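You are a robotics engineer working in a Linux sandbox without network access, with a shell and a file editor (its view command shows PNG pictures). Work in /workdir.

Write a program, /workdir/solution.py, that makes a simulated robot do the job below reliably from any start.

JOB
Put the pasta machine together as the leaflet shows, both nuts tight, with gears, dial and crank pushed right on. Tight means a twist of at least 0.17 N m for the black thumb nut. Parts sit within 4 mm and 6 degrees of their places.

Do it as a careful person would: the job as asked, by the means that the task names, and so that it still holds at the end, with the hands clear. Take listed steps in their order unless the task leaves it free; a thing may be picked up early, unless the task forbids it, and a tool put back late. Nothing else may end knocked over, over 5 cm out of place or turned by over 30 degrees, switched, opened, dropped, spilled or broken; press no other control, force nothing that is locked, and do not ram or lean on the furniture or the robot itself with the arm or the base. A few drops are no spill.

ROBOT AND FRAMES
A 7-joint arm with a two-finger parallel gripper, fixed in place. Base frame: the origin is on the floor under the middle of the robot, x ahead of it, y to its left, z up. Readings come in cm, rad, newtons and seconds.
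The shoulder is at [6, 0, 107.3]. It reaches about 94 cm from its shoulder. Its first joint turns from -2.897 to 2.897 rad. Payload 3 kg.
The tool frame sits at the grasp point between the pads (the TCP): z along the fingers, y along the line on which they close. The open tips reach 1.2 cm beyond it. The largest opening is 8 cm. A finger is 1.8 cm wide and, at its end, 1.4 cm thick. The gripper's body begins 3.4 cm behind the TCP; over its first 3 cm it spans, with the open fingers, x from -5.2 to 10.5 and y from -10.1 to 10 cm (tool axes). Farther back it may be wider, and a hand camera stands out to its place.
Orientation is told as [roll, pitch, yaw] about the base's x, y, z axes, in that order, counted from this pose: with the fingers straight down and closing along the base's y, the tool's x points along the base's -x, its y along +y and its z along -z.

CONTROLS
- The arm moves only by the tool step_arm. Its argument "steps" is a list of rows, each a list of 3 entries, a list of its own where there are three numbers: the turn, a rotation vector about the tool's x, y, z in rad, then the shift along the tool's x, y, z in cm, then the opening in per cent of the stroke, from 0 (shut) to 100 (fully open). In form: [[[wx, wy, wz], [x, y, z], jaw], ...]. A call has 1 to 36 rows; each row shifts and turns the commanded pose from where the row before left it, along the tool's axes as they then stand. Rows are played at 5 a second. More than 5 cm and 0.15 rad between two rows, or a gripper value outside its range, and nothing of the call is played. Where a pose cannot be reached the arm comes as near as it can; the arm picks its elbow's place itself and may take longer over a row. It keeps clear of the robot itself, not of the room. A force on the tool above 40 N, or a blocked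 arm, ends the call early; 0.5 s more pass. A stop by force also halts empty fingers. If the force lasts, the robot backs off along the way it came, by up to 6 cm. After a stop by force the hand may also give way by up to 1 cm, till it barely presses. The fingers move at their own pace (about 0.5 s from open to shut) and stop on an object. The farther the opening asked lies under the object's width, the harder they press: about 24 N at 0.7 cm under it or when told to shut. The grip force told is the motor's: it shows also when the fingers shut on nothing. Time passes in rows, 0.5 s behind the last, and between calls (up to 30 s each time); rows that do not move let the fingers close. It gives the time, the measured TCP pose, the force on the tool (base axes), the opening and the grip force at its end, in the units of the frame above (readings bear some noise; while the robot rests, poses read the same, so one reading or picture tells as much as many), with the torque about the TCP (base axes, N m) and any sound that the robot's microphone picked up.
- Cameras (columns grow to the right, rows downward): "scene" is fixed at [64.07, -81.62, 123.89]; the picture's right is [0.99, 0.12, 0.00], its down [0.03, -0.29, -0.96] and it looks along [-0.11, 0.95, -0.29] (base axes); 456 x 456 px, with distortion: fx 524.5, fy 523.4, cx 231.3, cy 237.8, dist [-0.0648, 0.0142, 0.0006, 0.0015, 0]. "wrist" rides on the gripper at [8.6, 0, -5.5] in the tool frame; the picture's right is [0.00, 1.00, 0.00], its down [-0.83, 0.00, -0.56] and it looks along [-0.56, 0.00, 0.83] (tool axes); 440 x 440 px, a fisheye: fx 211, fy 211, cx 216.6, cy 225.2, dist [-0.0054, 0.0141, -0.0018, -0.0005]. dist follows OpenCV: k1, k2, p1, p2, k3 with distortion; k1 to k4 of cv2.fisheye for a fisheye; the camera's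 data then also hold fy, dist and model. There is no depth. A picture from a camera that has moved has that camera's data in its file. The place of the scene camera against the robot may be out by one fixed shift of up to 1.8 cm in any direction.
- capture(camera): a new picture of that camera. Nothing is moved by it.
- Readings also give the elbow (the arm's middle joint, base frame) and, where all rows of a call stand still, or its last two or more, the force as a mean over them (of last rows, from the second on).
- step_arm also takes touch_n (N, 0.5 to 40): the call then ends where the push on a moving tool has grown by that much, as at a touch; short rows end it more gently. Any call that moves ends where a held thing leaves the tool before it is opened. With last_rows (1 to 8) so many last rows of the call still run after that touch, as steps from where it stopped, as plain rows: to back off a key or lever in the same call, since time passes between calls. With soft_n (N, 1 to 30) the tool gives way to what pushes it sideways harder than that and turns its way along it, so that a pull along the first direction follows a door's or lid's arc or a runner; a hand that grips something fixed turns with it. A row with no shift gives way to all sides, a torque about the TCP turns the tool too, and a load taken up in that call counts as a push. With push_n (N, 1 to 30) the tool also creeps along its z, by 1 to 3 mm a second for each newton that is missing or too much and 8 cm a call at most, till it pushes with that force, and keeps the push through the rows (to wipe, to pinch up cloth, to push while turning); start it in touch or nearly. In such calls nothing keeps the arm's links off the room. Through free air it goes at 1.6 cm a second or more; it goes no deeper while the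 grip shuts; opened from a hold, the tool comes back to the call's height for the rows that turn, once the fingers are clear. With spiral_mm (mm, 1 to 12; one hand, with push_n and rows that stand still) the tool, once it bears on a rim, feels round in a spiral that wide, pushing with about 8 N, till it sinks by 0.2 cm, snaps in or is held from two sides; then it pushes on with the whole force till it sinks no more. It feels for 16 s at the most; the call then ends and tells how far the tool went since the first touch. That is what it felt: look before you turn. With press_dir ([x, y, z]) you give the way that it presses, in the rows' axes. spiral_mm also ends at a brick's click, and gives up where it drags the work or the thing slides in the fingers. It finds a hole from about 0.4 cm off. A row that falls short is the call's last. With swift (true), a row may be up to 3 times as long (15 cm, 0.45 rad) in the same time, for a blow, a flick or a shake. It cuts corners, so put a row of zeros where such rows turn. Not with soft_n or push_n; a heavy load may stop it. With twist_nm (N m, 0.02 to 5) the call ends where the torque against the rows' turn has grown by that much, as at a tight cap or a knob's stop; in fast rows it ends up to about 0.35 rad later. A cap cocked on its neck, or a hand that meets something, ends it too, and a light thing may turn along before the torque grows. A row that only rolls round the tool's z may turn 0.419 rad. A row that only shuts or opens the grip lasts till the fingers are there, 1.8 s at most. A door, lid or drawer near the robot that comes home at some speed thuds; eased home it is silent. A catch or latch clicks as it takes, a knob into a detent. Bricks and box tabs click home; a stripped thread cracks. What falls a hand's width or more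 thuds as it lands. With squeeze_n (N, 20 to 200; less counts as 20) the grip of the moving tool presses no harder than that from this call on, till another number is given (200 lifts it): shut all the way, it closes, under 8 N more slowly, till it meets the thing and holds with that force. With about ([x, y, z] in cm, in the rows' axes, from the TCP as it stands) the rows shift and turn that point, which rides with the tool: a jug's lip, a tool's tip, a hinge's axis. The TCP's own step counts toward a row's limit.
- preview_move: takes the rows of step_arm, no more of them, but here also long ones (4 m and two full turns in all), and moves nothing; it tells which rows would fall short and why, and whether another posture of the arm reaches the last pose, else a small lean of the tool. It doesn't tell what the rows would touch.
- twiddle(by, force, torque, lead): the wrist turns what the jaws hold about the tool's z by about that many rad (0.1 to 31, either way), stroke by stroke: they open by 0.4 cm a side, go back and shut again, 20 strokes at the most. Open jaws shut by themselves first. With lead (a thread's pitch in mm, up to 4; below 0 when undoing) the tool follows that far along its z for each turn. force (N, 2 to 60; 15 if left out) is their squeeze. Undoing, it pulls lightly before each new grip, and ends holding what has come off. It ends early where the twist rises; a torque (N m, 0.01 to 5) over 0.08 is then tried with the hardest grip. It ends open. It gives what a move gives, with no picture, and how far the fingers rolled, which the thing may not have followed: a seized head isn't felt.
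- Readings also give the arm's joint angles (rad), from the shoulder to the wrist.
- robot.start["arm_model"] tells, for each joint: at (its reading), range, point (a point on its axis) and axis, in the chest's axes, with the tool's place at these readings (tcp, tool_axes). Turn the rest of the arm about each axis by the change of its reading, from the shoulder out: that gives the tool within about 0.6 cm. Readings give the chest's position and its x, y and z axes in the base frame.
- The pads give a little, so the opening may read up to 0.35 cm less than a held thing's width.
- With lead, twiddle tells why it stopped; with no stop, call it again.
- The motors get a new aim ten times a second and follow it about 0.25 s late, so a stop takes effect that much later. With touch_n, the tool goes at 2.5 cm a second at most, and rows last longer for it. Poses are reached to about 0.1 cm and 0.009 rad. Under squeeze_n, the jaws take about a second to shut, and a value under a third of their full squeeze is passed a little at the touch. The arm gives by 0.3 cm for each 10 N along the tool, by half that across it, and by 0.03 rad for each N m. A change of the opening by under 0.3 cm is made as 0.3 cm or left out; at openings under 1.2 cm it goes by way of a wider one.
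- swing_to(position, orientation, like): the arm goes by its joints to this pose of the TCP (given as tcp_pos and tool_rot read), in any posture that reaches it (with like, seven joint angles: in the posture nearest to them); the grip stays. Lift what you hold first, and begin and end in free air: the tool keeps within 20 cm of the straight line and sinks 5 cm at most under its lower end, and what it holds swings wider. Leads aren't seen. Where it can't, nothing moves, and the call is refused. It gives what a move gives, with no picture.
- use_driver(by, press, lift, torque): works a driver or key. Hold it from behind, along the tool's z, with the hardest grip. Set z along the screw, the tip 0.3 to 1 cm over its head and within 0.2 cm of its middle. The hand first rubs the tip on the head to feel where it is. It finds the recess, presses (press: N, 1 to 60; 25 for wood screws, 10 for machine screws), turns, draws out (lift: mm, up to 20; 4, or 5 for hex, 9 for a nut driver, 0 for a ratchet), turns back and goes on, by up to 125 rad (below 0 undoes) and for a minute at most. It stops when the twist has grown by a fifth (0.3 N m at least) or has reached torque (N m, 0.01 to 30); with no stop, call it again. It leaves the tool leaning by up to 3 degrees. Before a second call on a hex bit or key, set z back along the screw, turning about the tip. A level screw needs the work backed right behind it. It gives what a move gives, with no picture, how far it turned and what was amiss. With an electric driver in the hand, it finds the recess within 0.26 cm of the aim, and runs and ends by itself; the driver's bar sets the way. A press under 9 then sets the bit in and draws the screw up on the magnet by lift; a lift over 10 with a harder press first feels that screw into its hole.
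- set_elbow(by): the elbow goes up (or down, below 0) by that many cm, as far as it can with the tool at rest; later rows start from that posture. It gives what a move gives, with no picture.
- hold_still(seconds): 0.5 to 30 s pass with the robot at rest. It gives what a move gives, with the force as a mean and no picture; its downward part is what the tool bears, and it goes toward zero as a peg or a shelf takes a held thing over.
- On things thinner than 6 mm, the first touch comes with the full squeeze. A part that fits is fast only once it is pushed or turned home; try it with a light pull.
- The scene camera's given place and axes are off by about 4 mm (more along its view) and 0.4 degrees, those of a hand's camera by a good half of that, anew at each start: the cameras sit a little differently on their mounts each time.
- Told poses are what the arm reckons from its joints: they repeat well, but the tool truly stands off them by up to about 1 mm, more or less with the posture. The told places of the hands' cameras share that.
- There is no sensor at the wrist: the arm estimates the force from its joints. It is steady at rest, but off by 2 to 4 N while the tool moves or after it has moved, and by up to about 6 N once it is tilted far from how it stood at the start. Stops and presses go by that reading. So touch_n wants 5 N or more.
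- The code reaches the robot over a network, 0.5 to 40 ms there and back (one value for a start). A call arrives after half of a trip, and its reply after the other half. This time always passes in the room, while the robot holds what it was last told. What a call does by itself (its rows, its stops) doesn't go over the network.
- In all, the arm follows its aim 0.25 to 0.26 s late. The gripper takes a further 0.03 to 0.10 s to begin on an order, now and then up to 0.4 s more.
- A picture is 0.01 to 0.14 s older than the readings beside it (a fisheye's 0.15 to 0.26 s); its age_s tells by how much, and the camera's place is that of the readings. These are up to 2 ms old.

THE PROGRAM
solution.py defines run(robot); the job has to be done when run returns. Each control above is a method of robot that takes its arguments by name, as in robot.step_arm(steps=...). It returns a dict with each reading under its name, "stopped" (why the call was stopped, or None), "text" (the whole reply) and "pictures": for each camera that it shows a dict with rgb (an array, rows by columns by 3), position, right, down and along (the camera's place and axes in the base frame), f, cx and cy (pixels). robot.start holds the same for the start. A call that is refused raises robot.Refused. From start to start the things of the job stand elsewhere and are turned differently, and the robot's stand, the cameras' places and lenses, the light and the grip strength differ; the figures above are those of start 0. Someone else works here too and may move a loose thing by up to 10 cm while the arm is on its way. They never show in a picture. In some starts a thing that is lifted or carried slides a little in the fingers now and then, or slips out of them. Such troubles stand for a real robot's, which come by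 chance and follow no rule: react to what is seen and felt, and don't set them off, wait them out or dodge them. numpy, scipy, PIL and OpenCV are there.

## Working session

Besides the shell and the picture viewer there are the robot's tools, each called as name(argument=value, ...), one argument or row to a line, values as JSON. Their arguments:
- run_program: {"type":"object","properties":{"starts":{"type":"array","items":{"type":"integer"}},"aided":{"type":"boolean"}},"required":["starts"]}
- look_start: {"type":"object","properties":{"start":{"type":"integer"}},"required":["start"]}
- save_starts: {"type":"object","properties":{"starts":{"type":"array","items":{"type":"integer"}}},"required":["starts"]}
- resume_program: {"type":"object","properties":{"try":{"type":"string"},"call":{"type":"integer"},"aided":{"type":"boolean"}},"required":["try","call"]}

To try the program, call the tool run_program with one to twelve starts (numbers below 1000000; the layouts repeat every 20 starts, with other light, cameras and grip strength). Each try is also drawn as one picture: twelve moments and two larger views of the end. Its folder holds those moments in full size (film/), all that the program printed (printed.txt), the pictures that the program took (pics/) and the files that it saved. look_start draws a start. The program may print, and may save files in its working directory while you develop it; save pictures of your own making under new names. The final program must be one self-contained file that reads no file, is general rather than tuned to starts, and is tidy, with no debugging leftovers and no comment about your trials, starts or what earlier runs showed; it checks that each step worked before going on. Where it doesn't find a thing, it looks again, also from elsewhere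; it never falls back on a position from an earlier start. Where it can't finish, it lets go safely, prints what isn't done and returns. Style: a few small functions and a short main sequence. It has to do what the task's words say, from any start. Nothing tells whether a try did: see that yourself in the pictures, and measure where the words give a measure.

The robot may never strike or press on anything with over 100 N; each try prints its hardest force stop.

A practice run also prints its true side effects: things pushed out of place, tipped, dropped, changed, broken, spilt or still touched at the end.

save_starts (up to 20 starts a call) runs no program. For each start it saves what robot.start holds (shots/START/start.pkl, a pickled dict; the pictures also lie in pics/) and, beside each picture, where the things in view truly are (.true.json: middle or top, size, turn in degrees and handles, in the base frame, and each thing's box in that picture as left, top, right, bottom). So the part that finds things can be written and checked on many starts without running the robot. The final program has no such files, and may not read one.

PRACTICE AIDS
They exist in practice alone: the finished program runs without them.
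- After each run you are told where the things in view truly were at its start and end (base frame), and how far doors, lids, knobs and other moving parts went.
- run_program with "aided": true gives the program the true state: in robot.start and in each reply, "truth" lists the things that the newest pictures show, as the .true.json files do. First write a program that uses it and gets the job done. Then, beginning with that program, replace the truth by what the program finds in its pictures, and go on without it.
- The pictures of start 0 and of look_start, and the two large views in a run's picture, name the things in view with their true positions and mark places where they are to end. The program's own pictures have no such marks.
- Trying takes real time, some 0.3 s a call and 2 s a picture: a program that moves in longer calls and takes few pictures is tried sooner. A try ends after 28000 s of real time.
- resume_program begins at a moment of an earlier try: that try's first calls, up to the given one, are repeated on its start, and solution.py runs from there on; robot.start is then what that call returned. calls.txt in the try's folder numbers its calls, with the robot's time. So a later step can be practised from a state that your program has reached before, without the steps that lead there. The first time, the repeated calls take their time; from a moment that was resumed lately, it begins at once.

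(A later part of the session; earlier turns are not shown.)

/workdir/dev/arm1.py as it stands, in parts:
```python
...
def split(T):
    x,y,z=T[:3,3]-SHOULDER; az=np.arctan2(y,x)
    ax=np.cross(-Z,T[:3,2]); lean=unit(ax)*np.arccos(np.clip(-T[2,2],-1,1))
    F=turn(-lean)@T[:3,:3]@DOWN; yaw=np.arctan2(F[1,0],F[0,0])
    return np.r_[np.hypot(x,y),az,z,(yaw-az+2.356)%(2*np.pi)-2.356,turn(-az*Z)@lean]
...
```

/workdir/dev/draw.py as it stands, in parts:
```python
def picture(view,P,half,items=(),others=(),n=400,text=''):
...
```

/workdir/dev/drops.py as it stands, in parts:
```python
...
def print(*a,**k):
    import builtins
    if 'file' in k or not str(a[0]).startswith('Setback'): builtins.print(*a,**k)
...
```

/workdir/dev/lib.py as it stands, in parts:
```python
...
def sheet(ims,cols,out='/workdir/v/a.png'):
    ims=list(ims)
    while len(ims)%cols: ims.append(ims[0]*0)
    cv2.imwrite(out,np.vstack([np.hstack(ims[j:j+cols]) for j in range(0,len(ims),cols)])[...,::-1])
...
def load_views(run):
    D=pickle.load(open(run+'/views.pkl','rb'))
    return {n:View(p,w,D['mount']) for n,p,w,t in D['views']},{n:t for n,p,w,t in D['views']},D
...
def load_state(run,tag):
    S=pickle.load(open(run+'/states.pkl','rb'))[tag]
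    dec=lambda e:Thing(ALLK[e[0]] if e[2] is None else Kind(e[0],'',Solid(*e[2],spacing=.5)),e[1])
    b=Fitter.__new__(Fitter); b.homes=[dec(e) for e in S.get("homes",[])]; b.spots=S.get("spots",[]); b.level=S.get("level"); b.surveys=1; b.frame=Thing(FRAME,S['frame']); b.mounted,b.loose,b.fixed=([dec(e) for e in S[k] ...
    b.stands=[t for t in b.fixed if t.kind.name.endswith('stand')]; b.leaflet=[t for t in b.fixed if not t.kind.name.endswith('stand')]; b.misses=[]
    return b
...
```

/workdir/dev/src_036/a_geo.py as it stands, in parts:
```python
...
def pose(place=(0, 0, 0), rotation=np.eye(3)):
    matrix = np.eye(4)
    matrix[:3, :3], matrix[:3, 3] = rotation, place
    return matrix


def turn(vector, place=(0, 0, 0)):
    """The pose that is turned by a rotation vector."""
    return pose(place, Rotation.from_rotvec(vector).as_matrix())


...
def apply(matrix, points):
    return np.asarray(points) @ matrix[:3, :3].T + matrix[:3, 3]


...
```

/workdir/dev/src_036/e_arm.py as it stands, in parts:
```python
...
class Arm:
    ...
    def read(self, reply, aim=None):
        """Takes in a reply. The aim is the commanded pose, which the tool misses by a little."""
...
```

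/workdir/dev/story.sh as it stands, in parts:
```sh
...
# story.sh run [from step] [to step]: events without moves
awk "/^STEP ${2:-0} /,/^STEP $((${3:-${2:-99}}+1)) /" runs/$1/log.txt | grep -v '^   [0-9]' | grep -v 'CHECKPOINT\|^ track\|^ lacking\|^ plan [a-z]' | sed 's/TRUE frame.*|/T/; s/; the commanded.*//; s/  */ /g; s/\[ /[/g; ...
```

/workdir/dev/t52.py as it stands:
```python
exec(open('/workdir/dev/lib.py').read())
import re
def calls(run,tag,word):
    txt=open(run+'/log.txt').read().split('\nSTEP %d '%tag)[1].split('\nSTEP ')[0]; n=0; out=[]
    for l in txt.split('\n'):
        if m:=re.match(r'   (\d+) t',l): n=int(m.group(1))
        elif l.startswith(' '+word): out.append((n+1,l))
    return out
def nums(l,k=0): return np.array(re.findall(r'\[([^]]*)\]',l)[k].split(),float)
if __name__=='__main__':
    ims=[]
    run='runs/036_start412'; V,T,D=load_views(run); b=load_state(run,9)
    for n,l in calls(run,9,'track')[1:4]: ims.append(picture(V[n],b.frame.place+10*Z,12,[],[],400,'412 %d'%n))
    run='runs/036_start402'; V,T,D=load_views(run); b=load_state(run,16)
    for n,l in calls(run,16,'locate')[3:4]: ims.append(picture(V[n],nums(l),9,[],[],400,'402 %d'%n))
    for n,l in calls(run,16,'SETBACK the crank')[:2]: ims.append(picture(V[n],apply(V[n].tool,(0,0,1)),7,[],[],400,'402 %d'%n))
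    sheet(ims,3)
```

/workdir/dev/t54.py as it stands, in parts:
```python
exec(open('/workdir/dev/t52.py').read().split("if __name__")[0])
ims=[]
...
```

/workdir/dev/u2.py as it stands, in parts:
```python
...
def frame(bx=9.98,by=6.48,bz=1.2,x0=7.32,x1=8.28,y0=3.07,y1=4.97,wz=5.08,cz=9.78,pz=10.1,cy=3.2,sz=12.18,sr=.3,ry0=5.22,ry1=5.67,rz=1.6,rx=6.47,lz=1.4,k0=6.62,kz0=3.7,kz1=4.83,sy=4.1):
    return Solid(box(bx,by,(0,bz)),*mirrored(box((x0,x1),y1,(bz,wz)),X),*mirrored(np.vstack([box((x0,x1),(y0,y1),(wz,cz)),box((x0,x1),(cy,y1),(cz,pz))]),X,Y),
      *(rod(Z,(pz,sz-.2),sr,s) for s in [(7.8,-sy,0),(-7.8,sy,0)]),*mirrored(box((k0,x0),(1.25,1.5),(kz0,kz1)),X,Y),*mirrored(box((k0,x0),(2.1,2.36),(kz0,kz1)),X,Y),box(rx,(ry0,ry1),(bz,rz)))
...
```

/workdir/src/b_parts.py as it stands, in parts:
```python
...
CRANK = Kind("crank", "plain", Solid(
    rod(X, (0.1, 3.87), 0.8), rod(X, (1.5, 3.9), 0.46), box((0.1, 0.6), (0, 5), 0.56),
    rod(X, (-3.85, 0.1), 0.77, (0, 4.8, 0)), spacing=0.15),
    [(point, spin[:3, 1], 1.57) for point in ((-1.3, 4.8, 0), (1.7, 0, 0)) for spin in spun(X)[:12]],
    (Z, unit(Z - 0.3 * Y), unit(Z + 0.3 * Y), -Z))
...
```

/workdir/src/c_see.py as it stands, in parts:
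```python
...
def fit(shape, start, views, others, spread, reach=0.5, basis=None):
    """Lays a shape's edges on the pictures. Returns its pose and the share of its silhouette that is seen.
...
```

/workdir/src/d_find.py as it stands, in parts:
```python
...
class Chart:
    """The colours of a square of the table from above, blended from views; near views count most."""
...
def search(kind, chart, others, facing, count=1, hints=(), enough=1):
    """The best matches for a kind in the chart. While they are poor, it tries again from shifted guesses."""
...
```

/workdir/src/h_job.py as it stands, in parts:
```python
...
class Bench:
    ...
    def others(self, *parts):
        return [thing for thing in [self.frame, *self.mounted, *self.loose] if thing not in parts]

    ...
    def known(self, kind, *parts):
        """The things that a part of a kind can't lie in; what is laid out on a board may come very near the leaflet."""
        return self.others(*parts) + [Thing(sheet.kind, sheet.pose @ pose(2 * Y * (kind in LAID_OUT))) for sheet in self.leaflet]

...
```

```bash
cd /workdir; cat > dev/t57.py <<'E'
exec(open('/workdir/dev/t52.py').read().split("if __name__")[0])
run='runs/036_start402'; V,T,D=load_views(run); b=load_state(run,16); ns=sorted(V); ims=[]
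p=[t for t in b.loose if t.kind is CRANK][0]
for n,l in calls(run,16,'SETBACK the crank')[:3]:
    i=ns.index(n); views=[V[k] for k in ns[i-3:i]]
    a=search(CRANK,Chart(views[:2],np.array((23.6,37.4,75.5)),15),b.known(CRANK,p),b.frame.pose[:3,0])[0]
    hold=inv(views[2].tool@pose(4*Z))@a.pose; tool=V[n].tool
    res=[]
    for sx,sy in product(np.arange(-1.6,1.7,.2),(0,.25,-.25,.5,-.5)):
        q0=tool@pose(0.6*Z)@turn(Y*sy)@pose(-0.6*Z)@hold@pose(4.8*Y)@turn(X*sx)@pose(-4.8*Y)
        P,s=fit(CRANK.shape,q0,[V[n]],b.others(p),[.15,.05,.15,.1,.1,.01],.4,tool); res.append((s,sx,sy,P))
    res.sort(key=lambda r:-r[0]); print(n,[(round(r[0],2),round(r[1],1),r[2]) for r in res[:5]])
    ims.append(picture(V[n],apply(tool,(0,0,1)),8,[(CRANK.shape,res[0][3])],[],400,'402 %d'%n))
    ims.append(picture(V[n],apply(tool,(0,0,1)),8,[],[],400,'402 %d'%n))
sheet(ims[::2]+ims[1::2],3)
E
python3 dev/t57.py
```

```text
825 [(np.float64(0.45), np.float64(0.2), 0.5), (np.float64(0.45), np.float64(-1.6), -0.5), (np.float64(0.44), np.float64(-0.8), 0.5), (np.float64(0.43), np.float64(-1.0), 0.5), (np.float64(0.42), np.float64(-0.2), -0.5)]
854 [(np.float64(0.78), np.float64(-0.6), 0.5), (np.float64(0.71), np.float64(-1.2), 0.5), (np.float64(0.69), np.float64(-1.4), 0.5), (np.float64(0.68), np.float64(-0.8), 0.5), (np.float64(0.66), np.float64(-1.6), 0.5)]
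883 [(np.float64(0.87), np.float64(-0.6), 0.5), (np.float64(0.78), np.float64(-0.8), 0.5), (np.float64(0.7), np.float64(-1.6), 0.5), (np.float64(0.64), np.float64(-0.4), 0.5), (np.float64(0.63), np.float64(0.6), 0.5)]
```

View /workdir/v/a.png

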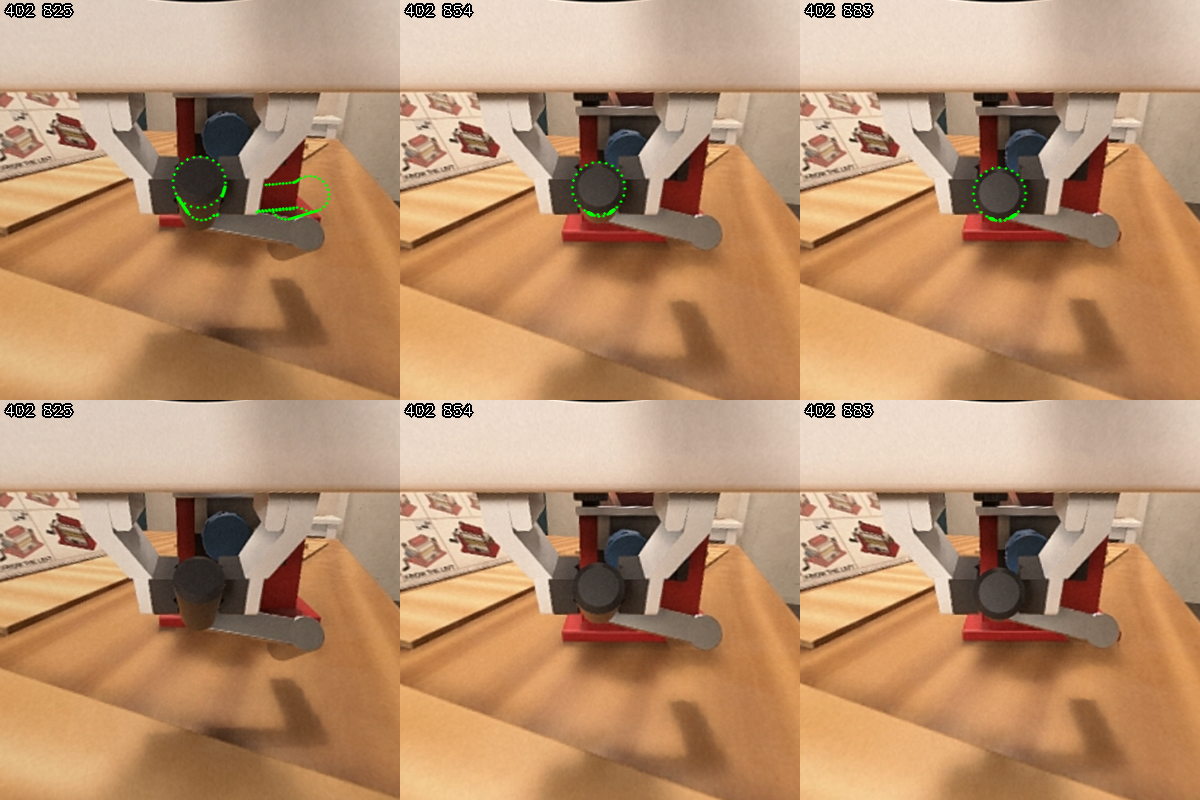

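```bash
cd /workdir; grep -n -A12 "def measure_hold" dev/src_036/i_work.py; awk 'length>120 {print FILENAME":"FNR": "$0}' src/*.py; awk '/^STEP 5 /,/^STEP 6 /' runs/036_start406/log.txt | grep -v '^   [0-9]' | cut -c1-170 | head -30
```

```text
82:    def measure_hold(self):
83-        """Measures how the part sits in the fingers. Returns the view."""
84-        part, view = self.held, self.arm.look()
85-        part.pose = self.arm.tool @ self.hold
86-        roll = 0.03 if part.kind is CRANK else 0.003
87-        refit(part, [view], self.others(part), [0.05, 0.02, 0.05, roll, 0.002, 0.003], [0.3, 0, 0.3, 0, 0.07, 0],
88-              self.arm.tool)
89-        if part.score > 0.33:
90-            self.hold = inv(self.arm.tool) @ part.pose
91-        return view
92-
93-    def track(self, views):
94-        """Takes one more picture, and measures the held part and the frame, which the part may come to hide."""
src/a_geo.py:132:     knuckle = np.vstack([box(1.05, (half + 0.25, half + 1.65), [-0.6]), box(1.05, (half + 0.25, half + 2.8), (-2.2, -3.4))])
src/a_geo.py:133:     front = [*mirrored(pad, Y), *mirrored(knuckle, Y), np.vstack([box(1.85, 10.1, (-3.4, -4)), box(2.4, 10.1, (-9, -10))])]
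src/b_parts.py:56:     *mirrored(np.vstack([box((7.32, 8.28), (3.06, 4.97), (5, 9.75)), box((7.32, 8.28), (3.2, 4.97), (9.75, 10.01))]), X, Y),
src/b_parts.py:63:     [((0, -5.22, 1.5), Y, 0.75), ((0, 4.92, 1.25), Y, 0.15), ((3.2, -4.92, 1.25), Y, 0.15), ((-3.2, -4.92, 1.25), Y, 0.15)],
src/b_parts.py:86:     [((0, 0, 1.3), Y, 4.8), *(((5.32 * end, 0, 1.3), X, 0.28) for end in (1, -1)), *(((0, y, 0), Z, 3.77) for y in (1, -1))],
src/b_parts.py:90:     [((1.25, 0, 0), Y, 1.5), ((-0.3, 0, 0), Y, 2.55), ((0, 0, 0), X, 2.2)], (Z, X, -X), spun(X), 1.12, [box((-1.1, 0.1), 1.3, (-1.65, -0.8))])
src/b_parts.py:92:             [((-0.2, 0, 0), Y, 3.2), ((0, 0, 0), X, 2.8)], (Z, -X, X), spun(X), 1.1, [box(1, 1.6, (-1.9, -1))], [1.4 * X])
src/c_see.py:89:         return offsets, slopes, (merit[best] > 0) * peak ** 2 / (peak ** 2 + 144) / (1 + (2.5 * offsets / reach) ** 2) ** 2
src/c_see.py:159:         drift = np.r_[0, 0, place[2, 3] - TABLE, tipping(Z, place[:3, 2]) @ place[:3, :3], -error[:3, 3], -rotvec(error)]
src/d_find.py:69:     taken = footprint([piece for piece in known if piece[:, 2].max() > chart.floor + 1.5], chart.grid[0, 0, :2], len(colours))
src/d_find.py:75:         starts = [resting(kind, up, headings[matches[:, peak[0], peak[1]].argmax()] + extra, chart.grid[peak] + (lift - 2) * Z)
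src/d_find.py:91:     shares = [view.sample(view.project(points)[None], thing.kind.colour)[0][view.sees(points, others)] for view in views]
src/d_find.py:138:     thing.score *= min(1, 0.3 + 1.4 * tint(thing, views, others)) * min(1, 0.5 + 0.3 * on_frame + 1.5 * on_wood(thing, views))
src/d_find.py:176:         rivals = [polish(thing, views, others + found, facing) for thing in matches[:4] if thing.score > matches[0].score - 0.25]
src/d_find.py:185:     groups = [starts for up in kind.ups for starts in guesses(kind, up, chart, others, count + 3)] + [[hint] for hint in hints]
src/d_find.py:188:         matches = [best(examine(kind, pose(shift) @ start, chart.views, others, facing) for start, shift in product(starts, shifts))
src/e_arm.py:114:         """Points down from high up, and undoes a twist of the upper arm, which would bring the first joint to its stop."""
src/h_job.py:34:         return self.others(*parts) + [Thing(sheet.kind, sheet.pose @ pose(2 * Y * (kind in LAID_OUT))) for sheet in self.leaflet]
src/h_job.py:121:                 self.loose += search(kind, chart, self.others() + self.leaflet, self.frame.pose[:3, 0], count, enough=count)
src/h_job.py:148:         fallen = [pose(Z * (height - part.bottom)) @ part.pose for height in np.arange(TABLE + 0.4, part.bottom - 1, 0.8)]
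src/h_job.py:174:             part.pose = max((fit(part.shape, start, views, others, [0.2, 0.1, 0.1, 0.2, 0.02, 0.02]) for start in starts),
src/i_work.py:25:             return all(overlap(Thing(kind, pose(lift * Z) @ place), thing) < -gap for thing in things for lift in (0, 1.5, 3))
src/i_work.py:29:                    and home.tilt < 0.3 and norm(home.place - part.place) > 2 and free(home.pose, self.others(part), -0.1)]
src/i_work.py:34:                 options += [(resting(kind, apply(turn(Y * slant), up), heading, spot), 0.5 + 2 * level.tilt + abs(slant))
src/i_work.py:79:         hulls = [Solid(np.vstack([apply(thing.pose, thing.shape.corners) for thing in group]), spacing=9) for group in groups]
src/i_work.py:124:             arm.ease(self.holding_at(aside @ goal), [self.holding_at(aside @ pose(-2.5 * out) @ entry)] * (step.kind is LOWER))
src/i_work.py:146:         """Sets a flat wiper on its edge, if it can: lets it tip off the side of a stand, and squeezes it against that."""
src/i_work.py:149:         options = [(rail, rail @ pose((x, 0.95, 0.25)) @ spin @ DOWN) for rail, x, spin in product(rails, (0, -3, 3), HALF_TURN)]
src/i_work.py:175:         """Pushes a part along with the finger tips till they are at a point. Returns whether there was room for that."""
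src/i_work.py:192:         point, direction = apply(self.frame.pose, np.add(step.seat, step.shove[0])), self.frame.pose[:3, :3] @ step.shove[1]
src/i_work.py:206:         shifts = [shift for far in (8, 4.5) for shift in rod(Z, [0], far) if comfort(part.place + shift) >= comfort(part.place)]
src/i_work.py:263:         return min(parts, key=lambda part: (distances[part] > 8, self.doubt(part), not self.plan_seat(part, step), distances[part]))
src/i_work.py:266:         """Takes up the part for a step, first setting it down elsewhere as often as needed. Returns where it is to go."""
src/i_work.py:307:         self.put_down(place[1] if place[0] < np.inf else pose(self.spots[0] - np.r_[part.place[:2], part.bottom]) @ part.pose)
STEP 5 roller real 1338 cpu 301
 plan roller w 2.5 tcp in part [-0.   0.   0.6] picktilt 13 room 0.50 lean [-0.  0.] cam [1. 0.] end [ 0.   -1.35  7.42]
 plan roller w 2.5 tcp in part [-0.21  0.   -0.77] picktilt 23 room 0.27 lean [-15.   0.] cam [1. 0.] end [ 0.   -1.35  7.42]
 locate roller [82.69 21.35 76.91] sc 0.78 tilt 0.0
 plan roller w 2.5 tcp in part [-0.   0.   0.6] picktilt 15 room 0.38 lean [-0.  0.] cam [1. 0.] end [ 0.   -1.35  7.42]
 track roller [ 0.02 -1.42 11.34] [ 0.1  0.1 -0.1] hold [-0.03 -0.    0.35] frame [52.57 38.11 74.52] sc 0.61 0.61
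 track roller [ 0.07 -1.38  8.75] [ 0.1  0.1 -0.1] hold [-0.04 -0.01  0.37] frame [52.56 38.11 74.52] sc 0.56 0.68
 lacking 0.24
 lacking 0.24
 INSPECT roller off [-0.27 -0.03  0.27] [-0.1  0.3 -0.2] sc 0.54 0.70 [52.58 38.12 74.51] 
 SETBACK the roller is not seated
 plan roller w 2.5 tcp in part [ 0.   0.  -0.3] picktilt 0 room 0.77 lean [-0.  0.] cam [1. 0.] end [ 0.   -1.35  7.42]
 plan roller w 2.5 tcp in part [-0.21  0.    0.77] picktilt 23 room 0.27 lean [-15.  -0.] cam [1. 0.] end [ 0.   -1.35  7.42]
 INSPECT roller off [-0.17 -0.05  0.07] [-0.1  0.3 -0. ] sc 0.55 0.71 [52.55 38.15 74.51] 
CHECKPOINT 6 290
STEP 6 roller real 1414 cpu 305
```

```bash
cd /workdir; for a in "406 15" "412 1" "413 6" "417 6"; do set -- $a; echo "== $a"; awk "/^STEP $2 /,/^STEP $(($2+1)) /" runs/036_start$1/log.txt | grep -v '^   [0-9]' | grep -v CHECKPOINT | sed 's/TRUE frame.*|/T/; s/  */ /g; s/\[ /[/g' | uniq | cut -c1-150 | head -24; done
```

```text
== 406 15
STEP 15 dial real 2930 cpu 386
 plan dial w 3.2 tcp in part [-0.41 0. -0.77] picktilt 15 room 0.36 lean [-15. 29.] cam [1. 0.] end [-10.07 1.35 7.42]
 locate dial [23.05 55.51 77.18] sc 0.80 tilt 0.0
 plan dial w 3.2 tcp in part [-0.41 0. -0.77] picktilt 15 room 0.35 lean [-15. 29.] cam [-1. -0.] end [-10.07 1.35 7.42]
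 track dial [-15.12 1.25 8.19] [-0.2 -0.1 0.4] hold [-0.26 -0.01 0.75] frame [52.45 38.3 74.51] sc 0.82 0.40
 track dial [-12.96 1.34 7.51] [0.2 -0.3 0. ] hold [-0.26 -0.02 0.73] frame [52.44 38.32 74.51] sc 0.82 0.44
 lacking 1.91
 lacking 1.89
 track dial [-15.25 1.36 7.35] [-0.1 -0.2 -0.1] hold [-0.25 -0.02 0.73] frame [52.39 38.35 74.51] sc 0.80 0.38
 track dial [-13. 1.36 7.38] [-0.1 -0.2 -0. ] hold [-0.25 -0.02 0.72] frame [52.41 38.35 74.51] sc 0.82 0.41
 lacking 1.90
 lacking 1.88
 track dial [-15.24 1.39 7.46] [0. -0.5 0.1] hold [-0.24 -0.02 0.72] frame [52.39 38.37 74.51] sc 0.83 0.42
 track dial [-12.97 1.36 7.4 ] [0. -0.5 0.2] hold [-0.24 -0.02 0.72] frame [52.4 38.34 74.51] sc 0.81 0.41
 lacking 1.91
 lacking 1.89
 SETBACK the dial does not go in
 put_down [23.01 55.52 77.24] up [-0.01 -0. -1. ]
 plan dial w 3.2 tcp in part [-0.41 0. 0.77] picktilt 15 room 0.49 lean [-15. 29.] cam [-1. -0.] end [-10.07 1.35 7.42]
 locate dial [23.07 55.49 77.2 ] sc 0.91 tilt 0.0
 plan dial w 3.2 tcp in part [-0.41 0. -0.77] picktilt 15 room 0.38 lean [-15. 29.] cam [1. 0.] end [-10.07 1.35 7.42]
 track dial [-15.37 1.38 7.42] [0.1 -0.2 0.1] hold [0.12 0. 0.87] frame [52.5 37.95 74.51] sc 0.60 0.81
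 track dial [-12.99 1.37 7.46] [0.1 -0.2 0.1] hold [0.13 0. 0.9 ] frame [52.5 37.93 74.51] sc 0.72 0.75
 lacking 0.10
== 412 1
STEP 1 wiper real 620 cpu 103
 plan wiper w 0.4 tcp in part [-0. 0. 1.3] picktilt 0 room 0.40 lean [-0. -0.] cam [1. 0.] end [0. 1.8 4.9]
 locate wiper [22.53 68.31 76.39] sc 0.91 tilt 0.0
 plan wiper w 0.4 tcp in part [-0. 0. 1.3] picktilt 0 room 0.41 lean [-0. -0.] cam [1. 0.] end [0. 1.8 4.9]
 track wiper [0.02 1.81 8.44] [-0.2 -0. -0. ] hold [0. 0.01 1.6 ] frame [39.68 39.33 74.53] sc 0.65 0.85
 track wiper [-0.06 1.83 6.45] [-0.2 3. 0. ] hold [-0.07 0.01 1.6 ] frame [39.69 39.33 74.53] sc 0.80 0.84
 lacking 0.26
 INSPECT wiper off [0.06 0.1 0.6 ] [0.4 -4.7 0.3] sc 0.89 0.88 [39.69 39.36 74.53] 
 SETBACK the wiper is not seated
 plan wiper w 0.4 tcp in part [-0. 0. 1.3] picktilt 0 room 0.40 lean [-0. 0.] cam [1. 0.] end [-0. 1.8 4.9]
 plan wiper w 0.4 tcp in part [-0. 0. 1.] picktilt 5 room 1.00 lean [-0. 0.] cam [1. 0.] end [-0. 1.8 4.9]
 INSPECT wiper off [0.08 0.09 0.62] [0.5 -4.8 0.2] sc 0.88 0.91 [39.69 39.36 74.53] 
 INSPECT wiper off [0.09 0.1 0.6 ] [0.7 -4.8 0.2] sc 0.87 0.87 [39.68 39.34 74.53] 
 plan wiper w 0.4 tcp in part [-0. 0. 1.] picktilt 5 room 1.00 lean [-0. -0.] cam [1. 0.] end [-0. 1.8 4.9]
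 track wiper [-0.01 1.79 8.78] [0.1 0.1 0. ] hold [0. 0. 0.99] frame [39.71 39.34 74.53] sc 0.76 0.85
 track wiper [0.03 1.81 6.49] [0.1 0.1 -0.1] hold [-0.01 0.01 0.99] frame [39.7 39.34 74.53] sc 0.75 0.84
 lacking 0.03
 INSPECT wiper off [-0.03 0.03 0.04] [0.4 -0.1 -0.2] sc 0.76 0.86 [39.71 39.33 74.53] 
STEP 2 wiper real 755 cpu 110
== 413 6
STEP 6 roller real 2058 cpu 372
 plan roller w 2.5 tcp in part [0. 0. -0.8] picktilt 16 room 0.53 lean [-0. 30.] cam [1. 0.] end [0. 1.35 7.97]
 locate roller [79.88 -31.19 76.9 ] sc 0.84 tilt 0.0
 plan roller w 2.5 tcp in part [0. 0. -0.8] picktilt 15 room 0.56 lean [-0. 30.] cam [1. 0.] end [0. 1.35 7.97]
 track roller [-0.07 1.33 11.13] [-0.1 -0.1 -0.1] hold [-0.12 0.05 0.78] frame [65.54 5.81 74.57] sc 0.70 0.69
 track roller [0.05 1.35 8.76] [0.3 0.1 -0.2] hold [-0.12 0.06 0.76] frame [65.52 5.8 74.57] sc 0.64 0.68
 lacking -0.00
 INSPECT roller off [0.08 -0.1 0.64] [0.3 3.8 0.2] sc 0.66 0.74 [65.52 5.86 74.57] 
 SETBACK the roller is not seated
 plan roller w 2.5 tcp in part [-0. 0. 0.8] picktilt 30 room 0.16 lean [-0. 30.] cam [1. 0.] end [0. 1.35 7.97]
 INSPECT roller off [0.1 -0.09 0.6 ] [0.3 3.9 0.3] sc 0.65 0.82 [65.5 5.86 74.57] 
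 INSPECT roller off [0.08 -0.12 0.58] [0.3 4. 0.1] sc 0.63 0.72 [65.49 5.86 74.57] 
 plan roller w 2.5 tcp in part [-0. 0. 0.8] picktilt 30 room 0.10 lean [-0. 30.] cam [1. 0.] end [0. 1.35 7.97]
 track roller [0.11 1.14 11.03] [-0.1 -0.1 -0.1] hold [0.08 0.05 0.96] frame [65.53 5.81 74.57] sc 0.53 0.75
 track roller [0.24 1.4 8.87] [-0.1 -0.2 -0. ] hold [0.4 0.05 0.95] frame [65.54 5.81 74.57] sc 0.55 0.67
 lacking 0.06
 INSPECT roller off [-0.08 0.11 -0. ] [0.3 0.3 0.3] sc 0.62 0.79 [65.5 5.84 74.57] 
STEP 7 upper bearing real 2201 cpu 383
== 417 6
STEP 6 roller real 1015 cpu 133
 plan roller w 2.5 tcp in part [-0. 0. 0.8] picktilt 0 room 1.00 lean [-0. 45.] cam [1. 0.] end [-0. 1.35 7.42]
 locate roller [70.71 28.14 76.92] sc 0.86 tilt 0.0
 plan roller w 2.5 tcp in part [-0. 0. 0.8] picktilt 0 room 1.00 lean [-0. 45.] cam [1. 0.] end [-0. 1.35 7.42]
 DROPPED roller at [-0.03 1.99 16.75]
 SETBACK the part has slipped out of the fingers
 plan roller w 2.5 tcp in part [0. 0. -0.8] picktilt 0 room 1.00 lean [0. 45.] cam [1. -0.] end [0. 1.35 7.42]
 INSPECT roller off [-0.43 0.11 -0.06] [-0. -0. -0.] sc 0.66 0.84 [36.7 40.91 74.55] 
 INSPECT roller off [-0.42 0.1 -0.09] [-0. -0. -0.1] sc 0.68 0.90 [36.69 40.92 74.55] 
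 plan roller w 2.5 tcp in part [0. 0. -0.8] picktilt 45 room 0.22 lean [0. 45.] cam [1. 0.] end [-0. 1.35 7.42]
 track roller [-0. 1.49 11.19] [0. 0. 0.3] hold [0.1 -0.01 0.58] frame [36.72 40.94 74.55] sc 0.75 0.85
 track roller [-0.28 1.42 8.88] [-0. 0.1 -0.2] hold [-0.19 -0. 0.57] frame [36.72 40.95 74.55] sc 0.65 0.83
 lacking 0.22
 INSPECT roller off [0.38 0.07 0.06] [0. -0.8 -0.4] sc 0.68 0.91 [36.7 40.93 74.55] 
 SETBACK the roller is not seated
 plan roller w 2.5 tcp in part [-0. 0. 0.8] picktilt 45 room 0.23 lean [-0. 45.] cam [1. 0.] end [0. 1.35 7.42]
 INSPECT roller off [0.35 0.1 0.03] [0. -0.7 -0.4] sc 0.66 0.91 [36.71 40.91 74.55] 
 INSPECT roller off [0.35 0.1 0.04] [0. -0.9 -0.4] sc 0.64 0.86 [36.7 40.92 74.55] 
 plan roller w 2.5 tcp in part [0. 0. -0.8] picktilt 45 room 0.23 lean [-0. 45.] cam [1. 0.] end [-0. 1.35 7.42]
 track roller [0.01 1.3 11.08] [-0.3 -0.3 -0.2] hold [-0.04 -0. 0.76] frame [36.72 40.93 74.55] sc 0.63 0.86
 track roller [0.02 1.37 8.85] [0.1 -0.2 0.2] hold [-0.04 -0. 0.74] frame [36.71 40.94 74.55] sc 0.55 0.84
 lacking -0.03
 INSPECT roller off [0.04 0.1 -0. ] [0. 0.1 0. ] sc 0.74 0.91 [36.68 40.95 74.55] 
STEP 7 upper bearing real 1213 cpu 148
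```

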